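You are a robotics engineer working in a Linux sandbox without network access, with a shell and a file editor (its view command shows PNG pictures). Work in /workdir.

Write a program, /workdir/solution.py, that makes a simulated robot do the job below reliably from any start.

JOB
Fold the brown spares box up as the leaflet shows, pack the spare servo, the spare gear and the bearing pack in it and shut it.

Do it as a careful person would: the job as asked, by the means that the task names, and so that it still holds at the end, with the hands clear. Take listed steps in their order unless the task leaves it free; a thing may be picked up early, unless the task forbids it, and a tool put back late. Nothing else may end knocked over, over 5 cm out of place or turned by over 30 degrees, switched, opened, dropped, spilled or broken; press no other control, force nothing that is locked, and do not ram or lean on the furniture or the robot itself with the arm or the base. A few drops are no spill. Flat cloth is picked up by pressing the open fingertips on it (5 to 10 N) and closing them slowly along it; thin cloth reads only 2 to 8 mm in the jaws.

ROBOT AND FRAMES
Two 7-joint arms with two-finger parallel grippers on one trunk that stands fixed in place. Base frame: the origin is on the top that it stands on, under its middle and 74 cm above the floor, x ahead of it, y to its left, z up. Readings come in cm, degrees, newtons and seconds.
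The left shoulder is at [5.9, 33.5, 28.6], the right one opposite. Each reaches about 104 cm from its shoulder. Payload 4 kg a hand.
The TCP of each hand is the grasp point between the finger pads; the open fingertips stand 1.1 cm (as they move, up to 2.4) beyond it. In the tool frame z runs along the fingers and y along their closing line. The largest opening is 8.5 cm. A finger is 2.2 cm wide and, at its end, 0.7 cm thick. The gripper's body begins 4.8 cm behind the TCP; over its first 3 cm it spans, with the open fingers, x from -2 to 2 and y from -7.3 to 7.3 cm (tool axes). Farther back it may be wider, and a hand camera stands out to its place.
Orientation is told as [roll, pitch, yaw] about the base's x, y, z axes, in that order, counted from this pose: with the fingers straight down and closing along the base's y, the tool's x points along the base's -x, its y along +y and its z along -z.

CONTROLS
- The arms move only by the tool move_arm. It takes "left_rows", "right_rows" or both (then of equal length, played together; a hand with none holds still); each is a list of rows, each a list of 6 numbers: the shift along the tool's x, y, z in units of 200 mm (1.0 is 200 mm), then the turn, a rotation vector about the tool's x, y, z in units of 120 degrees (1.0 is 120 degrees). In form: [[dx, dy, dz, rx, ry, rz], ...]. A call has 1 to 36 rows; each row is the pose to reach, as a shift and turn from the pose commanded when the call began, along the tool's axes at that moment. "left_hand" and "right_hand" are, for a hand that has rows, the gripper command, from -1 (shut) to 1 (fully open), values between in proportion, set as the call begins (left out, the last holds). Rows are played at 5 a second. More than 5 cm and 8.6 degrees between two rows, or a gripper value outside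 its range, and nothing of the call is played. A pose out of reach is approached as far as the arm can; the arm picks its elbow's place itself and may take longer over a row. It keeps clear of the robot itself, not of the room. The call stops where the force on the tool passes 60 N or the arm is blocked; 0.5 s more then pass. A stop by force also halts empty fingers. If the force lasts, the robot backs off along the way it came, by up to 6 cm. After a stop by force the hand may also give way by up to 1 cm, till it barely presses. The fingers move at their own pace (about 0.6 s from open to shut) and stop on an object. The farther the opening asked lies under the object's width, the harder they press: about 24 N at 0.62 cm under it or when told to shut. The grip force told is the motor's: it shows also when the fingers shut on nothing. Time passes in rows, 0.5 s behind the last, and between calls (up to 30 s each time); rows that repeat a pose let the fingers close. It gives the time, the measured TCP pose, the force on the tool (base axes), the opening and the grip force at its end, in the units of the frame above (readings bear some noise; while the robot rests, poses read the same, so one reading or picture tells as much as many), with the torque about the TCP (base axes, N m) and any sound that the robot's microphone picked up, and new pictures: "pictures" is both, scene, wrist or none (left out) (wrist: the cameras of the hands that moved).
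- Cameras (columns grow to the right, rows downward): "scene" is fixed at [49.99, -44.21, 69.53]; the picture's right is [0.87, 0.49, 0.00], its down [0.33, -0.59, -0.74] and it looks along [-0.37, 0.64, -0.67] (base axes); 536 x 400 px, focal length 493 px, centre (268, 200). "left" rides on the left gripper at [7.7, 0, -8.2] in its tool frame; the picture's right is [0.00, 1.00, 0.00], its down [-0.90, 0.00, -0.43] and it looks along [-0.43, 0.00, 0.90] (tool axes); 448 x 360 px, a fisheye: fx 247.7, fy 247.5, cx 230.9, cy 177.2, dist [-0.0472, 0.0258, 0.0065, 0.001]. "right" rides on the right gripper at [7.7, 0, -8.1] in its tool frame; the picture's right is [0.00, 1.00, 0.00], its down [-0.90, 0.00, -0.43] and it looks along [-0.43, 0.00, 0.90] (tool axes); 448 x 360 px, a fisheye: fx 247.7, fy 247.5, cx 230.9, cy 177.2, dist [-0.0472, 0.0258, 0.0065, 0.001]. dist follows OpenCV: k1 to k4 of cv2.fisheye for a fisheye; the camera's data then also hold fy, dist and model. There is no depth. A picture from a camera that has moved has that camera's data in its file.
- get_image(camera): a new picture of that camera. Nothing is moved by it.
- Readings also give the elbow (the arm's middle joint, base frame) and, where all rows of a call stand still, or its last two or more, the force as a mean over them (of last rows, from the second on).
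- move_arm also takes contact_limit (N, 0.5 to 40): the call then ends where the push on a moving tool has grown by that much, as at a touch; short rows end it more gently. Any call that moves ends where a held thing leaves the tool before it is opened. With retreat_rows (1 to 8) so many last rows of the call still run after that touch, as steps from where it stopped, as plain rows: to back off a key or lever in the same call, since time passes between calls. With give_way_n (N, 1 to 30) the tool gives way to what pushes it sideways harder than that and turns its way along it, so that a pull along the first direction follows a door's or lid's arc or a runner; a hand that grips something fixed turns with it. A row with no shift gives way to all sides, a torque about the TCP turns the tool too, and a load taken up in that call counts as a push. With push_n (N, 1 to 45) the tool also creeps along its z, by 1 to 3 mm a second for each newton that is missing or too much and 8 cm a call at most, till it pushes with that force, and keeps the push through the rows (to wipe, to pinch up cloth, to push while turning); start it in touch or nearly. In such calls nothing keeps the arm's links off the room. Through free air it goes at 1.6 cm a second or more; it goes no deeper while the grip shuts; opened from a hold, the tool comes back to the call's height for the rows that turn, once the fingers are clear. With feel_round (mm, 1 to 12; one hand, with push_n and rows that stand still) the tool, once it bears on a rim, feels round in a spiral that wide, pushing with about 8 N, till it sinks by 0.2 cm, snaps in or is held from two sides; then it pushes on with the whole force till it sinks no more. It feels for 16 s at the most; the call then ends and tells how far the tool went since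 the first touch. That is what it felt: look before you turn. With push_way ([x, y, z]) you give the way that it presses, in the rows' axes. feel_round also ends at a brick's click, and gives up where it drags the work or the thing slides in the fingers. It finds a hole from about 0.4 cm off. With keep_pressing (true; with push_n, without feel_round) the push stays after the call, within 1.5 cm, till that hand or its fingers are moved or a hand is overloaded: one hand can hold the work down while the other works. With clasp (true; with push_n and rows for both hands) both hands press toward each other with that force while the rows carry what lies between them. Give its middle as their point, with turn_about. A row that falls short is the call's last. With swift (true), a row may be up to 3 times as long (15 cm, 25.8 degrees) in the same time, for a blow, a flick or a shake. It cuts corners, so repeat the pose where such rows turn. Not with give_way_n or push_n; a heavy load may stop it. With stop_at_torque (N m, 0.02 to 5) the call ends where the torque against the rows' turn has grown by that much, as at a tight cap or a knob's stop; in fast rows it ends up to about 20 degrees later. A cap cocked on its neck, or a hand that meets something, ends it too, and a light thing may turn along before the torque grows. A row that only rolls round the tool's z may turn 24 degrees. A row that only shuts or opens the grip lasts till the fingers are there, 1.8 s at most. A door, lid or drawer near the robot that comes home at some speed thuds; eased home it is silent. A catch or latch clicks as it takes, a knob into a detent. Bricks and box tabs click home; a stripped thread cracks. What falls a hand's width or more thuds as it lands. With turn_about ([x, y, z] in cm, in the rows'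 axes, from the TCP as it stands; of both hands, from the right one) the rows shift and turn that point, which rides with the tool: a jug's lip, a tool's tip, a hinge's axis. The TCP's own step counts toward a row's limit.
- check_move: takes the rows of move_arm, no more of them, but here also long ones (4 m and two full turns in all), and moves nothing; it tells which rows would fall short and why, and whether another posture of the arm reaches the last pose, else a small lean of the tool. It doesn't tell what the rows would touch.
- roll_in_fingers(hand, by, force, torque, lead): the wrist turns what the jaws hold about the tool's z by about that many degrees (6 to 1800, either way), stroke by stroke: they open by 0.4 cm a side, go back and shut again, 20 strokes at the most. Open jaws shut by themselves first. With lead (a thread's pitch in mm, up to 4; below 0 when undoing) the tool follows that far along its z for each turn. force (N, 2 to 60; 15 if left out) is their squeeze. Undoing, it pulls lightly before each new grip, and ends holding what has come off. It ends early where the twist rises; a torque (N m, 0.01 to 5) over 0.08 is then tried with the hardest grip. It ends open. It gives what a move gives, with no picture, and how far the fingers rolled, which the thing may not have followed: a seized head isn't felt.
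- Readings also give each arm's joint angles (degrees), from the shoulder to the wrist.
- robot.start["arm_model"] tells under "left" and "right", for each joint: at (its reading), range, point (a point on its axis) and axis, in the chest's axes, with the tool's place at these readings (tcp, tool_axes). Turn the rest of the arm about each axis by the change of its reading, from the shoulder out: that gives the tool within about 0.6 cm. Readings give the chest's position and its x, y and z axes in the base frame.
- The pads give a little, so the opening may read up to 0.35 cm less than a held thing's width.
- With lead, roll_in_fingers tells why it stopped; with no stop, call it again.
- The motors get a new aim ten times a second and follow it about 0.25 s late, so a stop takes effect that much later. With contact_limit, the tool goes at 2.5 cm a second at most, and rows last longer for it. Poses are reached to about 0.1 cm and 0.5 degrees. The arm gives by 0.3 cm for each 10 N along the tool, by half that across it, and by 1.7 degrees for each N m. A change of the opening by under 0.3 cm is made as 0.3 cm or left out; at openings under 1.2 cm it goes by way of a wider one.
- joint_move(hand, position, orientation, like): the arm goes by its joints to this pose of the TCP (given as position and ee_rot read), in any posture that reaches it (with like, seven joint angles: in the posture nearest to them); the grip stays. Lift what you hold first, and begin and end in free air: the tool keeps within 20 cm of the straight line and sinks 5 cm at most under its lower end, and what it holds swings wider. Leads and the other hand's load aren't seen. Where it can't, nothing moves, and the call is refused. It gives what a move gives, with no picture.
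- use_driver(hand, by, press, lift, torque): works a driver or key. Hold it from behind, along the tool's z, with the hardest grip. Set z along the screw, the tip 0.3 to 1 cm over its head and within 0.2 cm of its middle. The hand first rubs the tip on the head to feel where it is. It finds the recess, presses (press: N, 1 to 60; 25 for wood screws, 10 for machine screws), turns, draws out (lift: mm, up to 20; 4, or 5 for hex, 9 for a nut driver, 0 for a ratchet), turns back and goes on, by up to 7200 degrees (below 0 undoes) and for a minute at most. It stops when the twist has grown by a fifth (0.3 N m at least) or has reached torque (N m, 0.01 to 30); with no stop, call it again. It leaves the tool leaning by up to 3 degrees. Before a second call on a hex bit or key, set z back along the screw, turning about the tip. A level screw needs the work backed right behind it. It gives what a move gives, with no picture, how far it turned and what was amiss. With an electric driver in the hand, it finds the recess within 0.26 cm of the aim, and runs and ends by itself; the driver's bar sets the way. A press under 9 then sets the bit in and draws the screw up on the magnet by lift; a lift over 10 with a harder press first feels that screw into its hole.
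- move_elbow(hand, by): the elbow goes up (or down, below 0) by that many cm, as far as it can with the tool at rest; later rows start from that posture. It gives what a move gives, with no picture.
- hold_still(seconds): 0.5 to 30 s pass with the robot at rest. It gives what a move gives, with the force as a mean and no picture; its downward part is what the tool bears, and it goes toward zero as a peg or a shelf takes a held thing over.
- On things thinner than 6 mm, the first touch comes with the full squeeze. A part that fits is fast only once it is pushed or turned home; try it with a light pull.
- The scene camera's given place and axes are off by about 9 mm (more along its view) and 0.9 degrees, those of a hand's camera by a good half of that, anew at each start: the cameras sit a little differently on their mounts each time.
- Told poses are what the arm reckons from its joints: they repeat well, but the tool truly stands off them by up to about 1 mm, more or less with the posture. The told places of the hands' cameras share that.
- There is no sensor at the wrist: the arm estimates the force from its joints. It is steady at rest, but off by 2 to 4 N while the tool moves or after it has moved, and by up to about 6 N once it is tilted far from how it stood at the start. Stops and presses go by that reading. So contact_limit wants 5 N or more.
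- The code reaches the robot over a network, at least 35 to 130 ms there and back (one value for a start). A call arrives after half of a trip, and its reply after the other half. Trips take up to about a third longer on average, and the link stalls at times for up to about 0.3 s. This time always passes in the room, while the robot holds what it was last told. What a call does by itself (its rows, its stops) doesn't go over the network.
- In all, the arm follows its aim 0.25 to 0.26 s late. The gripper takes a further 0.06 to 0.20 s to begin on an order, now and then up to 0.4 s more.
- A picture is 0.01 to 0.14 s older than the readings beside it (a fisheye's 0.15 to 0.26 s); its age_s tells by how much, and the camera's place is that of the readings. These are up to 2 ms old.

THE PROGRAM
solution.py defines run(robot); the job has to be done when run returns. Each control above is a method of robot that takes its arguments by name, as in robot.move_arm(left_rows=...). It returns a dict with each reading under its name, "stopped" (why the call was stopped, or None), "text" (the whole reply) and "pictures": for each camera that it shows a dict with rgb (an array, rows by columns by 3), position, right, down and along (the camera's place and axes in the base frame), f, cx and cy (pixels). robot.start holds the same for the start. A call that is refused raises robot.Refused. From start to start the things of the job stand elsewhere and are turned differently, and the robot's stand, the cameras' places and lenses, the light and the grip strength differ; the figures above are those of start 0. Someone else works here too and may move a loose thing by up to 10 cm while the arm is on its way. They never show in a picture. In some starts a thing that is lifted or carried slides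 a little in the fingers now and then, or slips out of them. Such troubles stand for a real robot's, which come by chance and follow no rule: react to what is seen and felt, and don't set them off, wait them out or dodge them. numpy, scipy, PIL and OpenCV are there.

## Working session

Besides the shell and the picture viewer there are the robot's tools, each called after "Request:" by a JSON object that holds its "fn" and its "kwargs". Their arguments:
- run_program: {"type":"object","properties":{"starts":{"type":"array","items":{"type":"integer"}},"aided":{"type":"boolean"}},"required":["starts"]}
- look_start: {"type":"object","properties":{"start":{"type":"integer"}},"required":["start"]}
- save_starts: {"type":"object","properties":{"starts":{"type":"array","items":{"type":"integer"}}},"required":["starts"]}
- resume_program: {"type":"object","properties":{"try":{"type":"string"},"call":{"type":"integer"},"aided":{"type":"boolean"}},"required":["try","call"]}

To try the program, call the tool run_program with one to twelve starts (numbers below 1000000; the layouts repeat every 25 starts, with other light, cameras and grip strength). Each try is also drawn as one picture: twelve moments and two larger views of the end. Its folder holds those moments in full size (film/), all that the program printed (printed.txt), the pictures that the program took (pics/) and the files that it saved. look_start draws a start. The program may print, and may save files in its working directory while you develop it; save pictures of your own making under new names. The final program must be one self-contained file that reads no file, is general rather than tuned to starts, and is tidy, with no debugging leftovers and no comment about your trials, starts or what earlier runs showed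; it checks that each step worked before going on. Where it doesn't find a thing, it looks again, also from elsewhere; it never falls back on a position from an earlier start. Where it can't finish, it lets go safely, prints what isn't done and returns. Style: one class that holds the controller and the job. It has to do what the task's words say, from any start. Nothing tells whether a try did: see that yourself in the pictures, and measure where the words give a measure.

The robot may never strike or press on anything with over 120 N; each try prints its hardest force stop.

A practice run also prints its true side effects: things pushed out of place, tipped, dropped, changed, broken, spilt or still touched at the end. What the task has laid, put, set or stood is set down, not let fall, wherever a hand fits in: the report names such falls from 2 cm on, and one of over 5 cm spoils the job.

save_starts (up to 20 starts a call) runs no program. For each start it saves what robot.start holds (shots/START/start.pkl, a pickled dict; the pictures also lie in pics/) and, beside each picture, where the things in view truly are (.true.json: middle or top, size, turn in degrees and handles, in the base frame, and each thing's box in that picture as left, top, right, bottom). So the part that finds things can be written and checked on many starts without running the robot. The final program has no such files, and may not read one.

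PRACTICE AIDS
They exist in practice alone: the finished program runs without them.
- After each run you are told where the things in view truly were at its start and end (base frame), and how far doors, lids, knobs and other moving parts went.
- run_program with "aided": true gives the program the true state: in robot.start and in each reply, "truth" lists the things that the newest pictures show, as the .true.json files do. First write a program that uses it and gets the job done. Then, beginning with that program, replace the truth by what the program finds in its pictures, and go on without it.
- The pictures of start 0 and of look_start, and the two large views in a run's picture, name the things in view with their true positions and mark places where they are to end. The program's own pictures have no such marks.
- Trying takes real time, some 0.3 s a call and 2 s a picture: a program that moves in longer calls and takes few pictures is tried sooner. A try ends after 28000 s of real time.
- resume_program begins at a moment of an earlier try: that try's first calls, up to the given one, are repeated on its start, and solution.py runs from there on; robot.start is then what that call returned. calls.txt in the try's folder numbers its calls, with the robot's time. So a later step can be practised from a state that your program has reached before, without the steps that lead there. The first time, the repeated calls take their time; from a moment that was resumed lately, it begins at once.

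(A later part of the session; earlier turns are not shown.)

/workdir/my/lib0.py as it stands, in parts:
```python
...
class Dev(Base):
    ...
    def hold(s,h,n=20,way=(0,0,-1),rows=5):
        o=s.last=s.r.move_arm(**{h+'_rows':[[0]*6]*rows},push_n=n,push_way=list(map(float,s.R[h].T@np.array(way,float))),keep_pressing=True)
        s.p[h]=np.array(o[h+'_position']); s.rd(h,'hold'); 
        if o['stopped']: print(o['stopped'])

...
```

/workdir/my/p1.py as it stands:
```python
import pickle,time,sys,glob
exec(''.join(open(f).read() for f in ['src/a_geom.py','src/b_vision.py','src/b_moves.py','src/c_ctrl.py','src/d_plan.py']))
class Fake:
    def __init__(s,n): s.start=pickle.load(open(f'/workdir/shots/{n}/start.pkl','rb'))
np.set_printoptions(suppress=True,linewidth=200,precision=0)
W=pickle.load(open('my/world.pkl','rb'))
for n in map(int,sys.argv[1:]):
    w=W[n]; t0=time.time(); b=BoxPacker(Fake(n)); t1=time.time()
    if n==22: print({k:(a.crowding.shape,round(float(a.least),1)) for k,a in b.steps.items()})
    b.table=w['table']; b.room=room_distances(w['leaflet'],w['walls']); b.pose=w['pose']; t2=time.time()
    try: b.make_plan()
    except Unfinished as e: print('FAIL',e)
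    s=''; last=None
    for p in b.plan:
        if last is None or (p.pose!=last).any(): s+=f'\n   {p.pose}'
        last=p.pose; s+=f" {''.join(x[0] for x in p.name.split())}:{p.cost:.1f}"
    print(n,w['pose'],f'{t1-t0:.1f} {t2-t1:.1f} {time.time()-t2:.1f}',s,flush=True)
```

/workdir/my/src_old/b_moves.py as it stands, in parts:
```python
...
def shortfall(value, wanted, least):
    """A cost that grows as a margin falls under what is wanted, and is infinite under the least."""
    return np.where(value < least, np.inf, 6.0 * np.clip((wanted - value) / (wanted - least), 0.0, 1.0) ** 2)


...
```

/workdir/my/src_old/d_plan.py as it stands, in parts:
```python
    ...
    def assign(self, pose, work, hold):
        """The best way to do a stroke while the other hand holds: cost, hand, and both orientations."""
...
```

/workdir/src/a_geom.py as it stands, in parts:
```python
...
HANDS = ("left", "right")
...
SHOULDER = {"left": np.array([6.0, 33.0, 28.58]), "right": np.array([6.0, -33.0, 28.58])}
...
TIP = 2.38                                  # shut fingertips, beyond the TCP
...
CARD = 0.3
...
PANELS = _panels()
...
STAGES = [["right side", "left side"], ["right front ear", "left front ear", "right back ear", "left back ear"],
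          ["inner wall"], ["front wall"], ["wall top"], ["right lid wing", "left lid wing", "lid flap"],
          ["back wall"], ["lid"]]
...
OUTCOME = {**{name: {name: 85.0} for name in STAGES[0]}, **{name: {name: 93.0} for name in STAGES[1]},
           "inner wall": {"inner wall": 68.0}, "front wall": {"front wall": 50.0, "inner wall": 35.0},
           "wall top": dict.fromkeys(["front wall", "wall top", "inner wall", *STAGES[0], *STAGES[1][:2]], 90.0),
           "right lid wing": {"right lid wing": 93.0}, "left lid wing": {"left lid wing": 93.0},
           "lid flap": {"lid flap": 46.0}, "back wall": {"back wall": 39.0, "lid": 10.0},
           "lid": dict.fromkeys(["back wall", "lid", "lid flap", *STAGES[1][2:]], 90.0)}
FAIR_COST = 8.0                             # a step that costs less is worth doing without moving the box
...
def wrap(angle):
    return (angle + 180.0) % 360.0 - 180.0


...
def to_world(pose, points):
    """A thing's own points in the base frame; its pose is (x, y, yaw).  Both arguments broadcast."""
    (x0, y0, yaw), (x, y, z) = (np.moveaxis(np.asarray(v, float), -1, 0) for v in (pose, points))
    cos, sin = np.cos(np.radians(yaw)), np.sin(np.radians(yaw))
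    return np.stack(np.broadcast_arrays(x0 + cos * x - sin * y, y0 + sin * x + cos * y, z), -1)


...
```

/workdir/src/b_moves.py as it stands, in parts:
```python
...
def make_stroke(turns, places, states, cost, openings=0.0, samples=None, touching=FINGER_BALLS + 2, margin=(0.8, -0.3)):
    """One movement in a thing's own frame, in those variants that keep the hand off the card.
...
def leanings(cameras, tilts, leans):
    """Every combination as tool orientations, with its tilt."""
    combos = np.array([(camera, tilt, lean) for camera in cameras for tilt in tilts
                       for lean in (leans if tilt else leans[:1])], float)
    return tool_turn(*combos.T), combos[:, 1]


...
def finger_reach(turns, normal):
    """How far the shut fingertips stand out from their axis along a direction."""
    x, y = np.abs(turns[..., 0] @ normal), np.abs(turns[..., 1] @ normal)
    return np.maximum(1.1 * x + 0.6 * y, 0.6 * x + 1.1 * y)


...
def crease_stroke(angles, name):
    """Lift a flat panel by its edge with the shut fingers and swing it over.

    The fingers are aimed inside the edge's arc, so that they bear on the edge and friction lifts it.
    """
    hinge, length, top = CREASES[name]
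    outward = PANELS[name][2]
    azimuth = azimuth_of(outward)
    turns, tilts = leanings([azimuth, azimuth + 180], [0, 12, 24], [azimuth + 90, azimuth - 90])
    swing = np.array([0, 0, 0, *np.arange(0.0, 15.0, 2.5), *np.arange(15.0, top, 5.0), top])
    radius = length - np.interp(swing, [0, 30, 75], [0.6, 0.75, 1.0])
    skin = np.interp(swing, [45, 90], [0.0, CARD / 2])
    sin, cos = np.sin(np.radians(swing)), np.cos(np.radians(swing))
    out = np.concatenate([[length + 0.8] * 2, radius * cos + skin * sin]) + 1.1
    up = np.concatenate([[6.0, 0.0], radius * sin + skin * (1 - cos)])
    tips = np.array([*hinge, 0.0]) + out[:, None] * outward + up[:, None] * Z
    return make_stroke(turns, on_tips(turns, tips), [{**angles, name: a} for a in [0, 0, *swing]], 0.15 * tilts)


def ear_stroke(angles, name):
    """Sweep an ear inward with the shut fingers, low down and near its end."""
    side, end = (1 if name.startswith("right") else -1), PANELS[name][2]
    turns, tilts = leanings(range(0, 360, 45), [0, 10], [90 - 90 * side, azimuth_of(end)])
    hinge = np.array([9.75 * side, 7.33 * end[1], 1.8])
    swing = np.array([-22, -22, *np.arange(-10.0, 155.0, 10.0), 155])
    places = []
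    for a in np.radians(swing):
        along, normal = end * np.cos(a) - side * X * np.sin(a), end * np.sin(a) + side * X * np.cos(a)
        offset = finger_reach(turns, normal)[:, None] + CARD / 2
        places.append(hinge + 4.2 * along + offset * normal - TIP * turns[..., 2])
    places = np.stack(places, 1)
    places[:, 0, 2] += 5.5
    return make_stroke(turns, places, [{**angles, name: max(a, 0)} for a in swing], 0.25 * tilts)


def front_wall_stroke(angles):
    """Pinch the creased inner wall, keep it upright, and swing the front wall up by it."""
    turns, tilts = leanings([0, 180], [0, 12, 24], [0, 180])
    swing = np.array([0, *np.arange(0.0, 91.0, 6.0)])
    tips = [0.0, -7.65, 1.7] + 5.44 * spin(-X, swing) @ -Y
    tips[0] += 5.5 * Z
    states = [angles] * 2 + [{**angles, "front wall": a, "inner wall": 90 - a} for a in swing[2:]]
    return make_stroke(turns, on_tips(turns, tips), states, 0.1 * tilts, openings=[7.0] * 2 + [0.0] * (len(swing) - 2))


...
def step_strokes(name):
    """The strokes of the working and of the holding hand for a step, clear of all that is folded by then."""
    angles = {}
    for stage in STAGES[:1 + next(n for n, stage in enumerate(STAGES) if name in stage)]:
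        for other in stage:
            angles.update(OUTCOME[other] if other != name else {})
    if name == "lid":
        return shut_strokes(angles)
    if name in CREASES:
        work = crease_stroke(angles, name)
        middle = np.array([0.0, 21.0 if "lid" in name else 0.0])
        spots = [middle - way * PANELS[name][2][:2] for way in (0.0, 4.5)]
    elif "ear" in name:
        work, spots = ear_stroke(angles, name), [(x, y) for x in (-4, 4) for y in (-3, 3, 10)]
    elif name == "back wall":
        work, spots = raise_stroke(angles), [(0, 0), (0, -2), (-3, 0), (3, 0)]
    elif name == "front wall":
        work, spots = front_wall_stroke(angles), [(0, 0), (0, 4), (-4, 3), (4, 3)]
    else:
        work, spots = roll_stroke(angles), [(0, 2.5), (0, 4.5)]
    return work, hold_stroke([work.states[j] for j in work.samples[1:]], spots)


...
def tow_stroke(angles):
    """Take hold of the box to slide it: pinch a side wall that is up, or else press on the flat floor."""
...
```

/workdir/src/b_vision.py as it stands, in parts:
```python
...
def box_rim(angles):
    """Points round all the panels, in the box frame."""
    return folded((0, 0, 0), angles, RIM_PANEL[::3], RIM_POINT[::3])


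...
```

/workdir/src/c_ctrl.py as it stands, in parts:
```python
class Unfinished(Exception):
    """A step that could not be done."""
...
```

```bash
cd /workdir && python - <<'E'
s=open('src/b_moves.py').read()
old=s[s.index('    turns, tilts = leanings(range(0, 360, 45), [0, 10]'):s.index('def front_wall_stroke')]
s=s.replace(old,'''    turns, tilts = leanings(range(0, 360, 45), [0, 18], range(0, 360, 90))
    hinge = np.array([9.75 * side, 7.33 * end[1], 1.8])
    swing = np.array([-24, -24, *np.arange(-10.0, 155.0, 10.0), 155])
    places = []
    for a in np.radians(swing):
        along, normal = end * np.cos(a) - side * X * np.sin(a), end * np.sin(a) + side * X * np.cos(a)
        overhang = np.maximum(turns[..., 2] @ normal, 0.0) * 2.9
        offset = finger_reach(turns, normal) + overhang + CARD / 2
        places.append(hinge + 4.2 * along + offset[:, None] * normal - TIP * turns[..., 2])
    places = np.stack(places, 1)
    places[:, 0] -= 5.5 * turns[..., 2]
    return make_stroke(turns, places, [{**angles, name: max(a, 0)} for a in swing], 0.15 * tilts)


''')
s=s.replace('''        spots = [middle - way * PANELS[name][2][:2] for way in (0.0, 4.5)]
''','''        spots = middle - np.array([[0, 0], [4.5, 0], [3, 3], [3, -3]]) @ [PANELS[name][2][:2], PANELS[name][2][1::-1]]
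''')
s=s.replace("leanings([azimuth, azimuth + 180], [0, 12, 24], [azimuth + 90, azimuth - 90])","leanings([azimuth, azimuth + 180], [0, 12, 24, 33], [azimuth + 90, azimuth - 90])")
open('src/b_moves.py','w').write(s)

s=open('src/d_plan.py').read()
old=s[s.index('    def make_plan'):]
s=s.replace(old,'''    def step_room(self, poses, name, angles):
        """What a step costs for the box being near an edge or a fixed thing."""
        work = self.steps[name].work
        moving = [crease for crease in PANELS if len({state.get(crease) for state in work.states}) > 1]
        states = [{**angles, **{crease: work.states[j].get(crease, 0.0) for crease in moving}} for j in work.samples[1::2]]
        return shortfall(np.min([self.box_room(poses, state, self.steps[name].support) for state in states], 0), 2.0, 0.0) / 3

    def next_station(self, poses, bounds, stages, here, angles):
        """Of poses, the one at which the most of the next steps go well: the pose, those steps, and the way there."""
        def worth_at(k, exact):
            steps, worth, state = [], -np.abs(wrap(poses[k] - here)) @ toll, angles
            for stage in stages:
                ranked = sorted((bounds[name][k], name) for name in stage)
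                for bound, name in ranked:
                    cost = bound
                    if exact and bound < (FAIR_COST if steps else np.inf):
                        cost = self.step_room(poses[k], name, state)[0] + self.assign(poses[k], name)[0]
                    if cost < (FAIR_COST if steps else np.inf):
                        steps, worth, state = steps + [(name, cost)], worth + FAIR_COST - cost, {**state, **OUTCOME[name]}
                if not set(stage) <= {name for name, _ in steps}:
                    break
            return worth if steps else -np.inf, steps

        toll = np.array([0.08, 0.08, 0.05] if angles else [0.25, 0.25, 1e3])
        stroke = tow_stroke(angles)
        hopes = np.array([worth_at(k, False)[0] for k in range(len(poses))])
        best, station = -100.0, None
        for k in np.argsort(-hopes):
            if hopes[k] <= best:
                break
            worth, steps = worth_at(k, True)
            legs = self.tow_legs(here, poses[k], angles, stroke) if worth > best else None
            if legs:
                best, station = worth, (poses[k], steps, legs)
        if station is None:
            raise Unfinished(f"no place was found where both arms can fold the {stages[0][0]}")
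        return station

    def make_plan(self):
        """Choose the order of the steps and where the box stands for each; the flat blank cannot be turned."""
        def grid(spacing, yaws):
            offsets = np.stack(np.meshgrid(*[np.arange(-75.0, 76.0, spacing)] * 2, yaws), -1).reshape(-1, 3)
            reach = [np.linalg.norm((self.pose + offsets)[:, :2] - SHOULDER[hand][:2], axis=-1) for hand in HANDS]
            return self.pose + offsets[np.max(reach, 0) < 74]

        poses = np.concatenate([grid(1.5, [0.0]), grid(3.0, np.setdiff1d(np.arange(-180.0, 180.0, 15.0), 0.0))])
        poses = poses[(poses[:, 0] > -3) & (self.box_room(poses, {}) > -8)]
        bounds, angles = {}, {}
        for stage in STAGES:
            for name in stage:
                step, bounds[name] = self.steps[name], self.step_room(poses, name, angles)
                for batch in np.array_split(np.flatnonzero(bounds[name] < np.inf), 20):
                    cost = np.min([self.reach_costs(hand, poses[batch], step.work) for hand in HANDS], 0)
                    bounds[name][batch] += (cost + (step.hold.cost + step.crowding).min(1)).min(1) - step.least + 0.5
            for name in stage:
                angles = {**angles, **OUTCOME[name]}
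        stages, here, angles = STAGES, self.pose, {}
        while stages:
            here, steps, legs = self.next_station(poses, bounds, stages, here, angles)
            swept = np.concatenate([to_world(leg.poses[:, None], box_rim(angles)).reshape(-1, 3) for leg in legs])
            for name, cost in steps:
                self.plan.append(SimpleNamespace(name=name, pose=here, cost=cost, swept=swept, rim=to_world(here, box_rim(angles))))
                angles, swept = {**angles, **OUTCOME[name]}, swept[:0]
            stages = [rest for rest in ([name for name in stage if name not in dict(steps)] for stage in stages) if rest]
''')
open('src/d_plan.py','w').write(s)
E
export OMP_NUM_THREADS=1; (timeout 550 python my/p1.py 22 0 3 7 1 6 > my/o1.txt 2>&1 &  timeout 550 python my/p1.py 23 11 14 16 10 2 > my/o2.txt 2>&1; wait); cat my/o1.txt my/o2.txt
```

```text
{'right side': ((14, 304), 0.5), 'left side': ((14, 304), 0.5), 'right front ear': ((40, 259), 0.2), 'left front ear': ((40, 259), 0.2), 'right back ear': ((40, 205), 0.8), 'left back ear': ((40, 205), 0.8), 'inner wall': ((14, 228), 0.2), 'front wall': ((10, 154), 0.8), 'wall top': ((10, 84), 3.4), 'right lid wing': ((14, 313), 1.3), 'left lid wing': ((14, 313), 1.3), 'lid flap': ((14, 302), 0.6), 'back wall': ((10, 22), 0.8), 'lid': ((7, 8), 1.3)}
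22 [ 25. -21.  12.] 3.8 1.0 31.5 
   [31. -3. 12.] rs:1.2 ls:2.1 rbe:0.5 rfe:0.4 lfe:3.5 lbe:1.5 iw:2.9 fw:2.4 wt:5.6 rlw:2.2 lf:6.0 llw:4.2 bw:5.0
   [ 25.  -0. -63.] l:1.4
0 [16. 14.  9.] 2.6 0.9 17.2 
   [22. 15.  9.] rs:2.4 ls:3.1 rfe:1.7 rbe:4.7 lfe:6.3
   [22.  0.  9.] lbe:4.9 iw:3.9 fw:4.4 wt:7.8 rlw:7.1 llw:5.6
   [22.  2. -6.] lf:6.1 bw:6.0
   [ 22. -19.  -6.] l:8.5
3 [17.  6. -8.] 2.8 0.9 18.9 
   [23. 11. -8.] rs:1.7 ls:4.0 rfe:1.3 rbe:3.7
   [23.  0.  7.] lfe:5.6 lbe:4.9 iw:3.7 fw:4.4 wt:7.3 rlw:6.0 llw:5.9
   [21.  0. -8.] lf:6.0 bw:5.9
   [ 23. -21.  -8.] l:8.0
7 [14. 17. -6.] 2.8 0.9 19.0 
   [23. 14. -6.] rs:1.9 ls:4.2 rfe:1.5 rbe:4.0 lfe:6.3
   [23. -1.  9.] lbe:5.6 iw:4.1 fw:4.5 wt:7.5 rlw:5.8 llw:5.6
   [ 11. -16. -36.] lf:1.2 bw:5.3
   [ 23. -20.  -6.] l:8.1
1 [ 15. -15. 167.] 2.3 0.8 15.7 
   [  8. -14. 167.] ls:3.1
   [ 30.  21. 317.] rs:8.1 rbe:1.2 rfe:2.1 lbe:4.7 lfe:3.6 iw:1.4 fw:3.1 wt:7.7 lf:4.3 llw:7.0 rlw:6.8 bw:4.5 l:5.5
6 [  9. -17. 168.] 2.4 1.0 10.3 
   [  9. -17. 168.] ls:4.0
   [ 33.  31. 333.] rs:3.3 rbe:5.0 lbe:5.6 rfe:5.6 lfe:5.2 iw:2.2 fw:4.5
   [ 24.  22. 303.] wt:5.2 lf:2.5 llw:6.2 rlw:7.0 bw:3.2 l:6.9
23 [  11.   17. -165.] 3.4 0.9 11.1 
   [   8.   14. -165.] ls:3.1
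   [  29.  -34. -105.] rs:6.0 lfe:3.2 rbe:6.3 lbe:4.0
   [  35.  -31. -300.] rfe:3.3 iw:6.2 fw:4.1 wt:3.5 rlw:5.2 lf:5.4
   [  26.  -28. -330.] llw:2.2
   [  35.  -34. -315.] bw:4.4 l:5.5
11 [   9.   16. -171.] 2.8 0.9 10.3 
   [   7.   13. -171.] ls:3.1
   [ 24.  37. -81.] rs:3.7 lbe:5.2 rbe:3.0
   [ 24.  22. -21.] rfe:2.0 lfe:2.1 iw:1.3 fw:4.3
   [ 27.  28. -21.] wt:8.6 lf:4.1 rlw:5.2 llw:6.7 bw:5.7 l:6.8
14 [ 27.  36. 122.] 2.6 0.9 4.6 
   [ 33.  36. 122.] ls:3.9 rs:6.4 lfe:3.3 rfe:2.9 lbe:3.9
   [ 33.  30. -58.] rbe:5.8 iw:3.4 fw:4.9 wt:7.9 lf:3.1 rlw:5.9 llw:6.5 bw:3.9 l:4.9
16 [ 27.  39. 151.] 2.6 1.0 12.1 
   [ 27.  37. 151.] ls:5.7
   [ 39.  33. 121.] rs:6.0 lfe:1.7 rfe:1.7 lbe:3.6 rbe:7.1 iw:2.5 fw:2.9 wt:2.2 lf:3.9 llw:5.3
   [39. 33. 31.] rlw:3.9 bw:5.6 l:5.8
10 [  6. -14. 182.] 2.8 1.0 23.6 
   [  4. -11. 182.] ls:3.2
   [ 27.  16. 287.] rs:2.1 rbe:1.7 rfe:0.7 lbe:5.2 lfe:7.2 iw:3.1 fw:2.5 wt:4.5 rlw:3.7 llw:4.1
   [ 15.  16. 287.] lf:1.9 bw:2.3
   [ 27.  25. 317.] l:5.0
2 [ 16.  16. 176.] 2.6 0.9 13.8 
   [ 34. -30. 176.] ls:4.7 rs:5.7 lbe:5.6 lfe:1.7 rfe:1.7 rbe:6.1 iw:5.3 fw:3.4 wt:6.7
   [ 25. -23. 236.] llw:5.1 lf:3.7 rlw:6.3 bw:4.0 l:4.3
```

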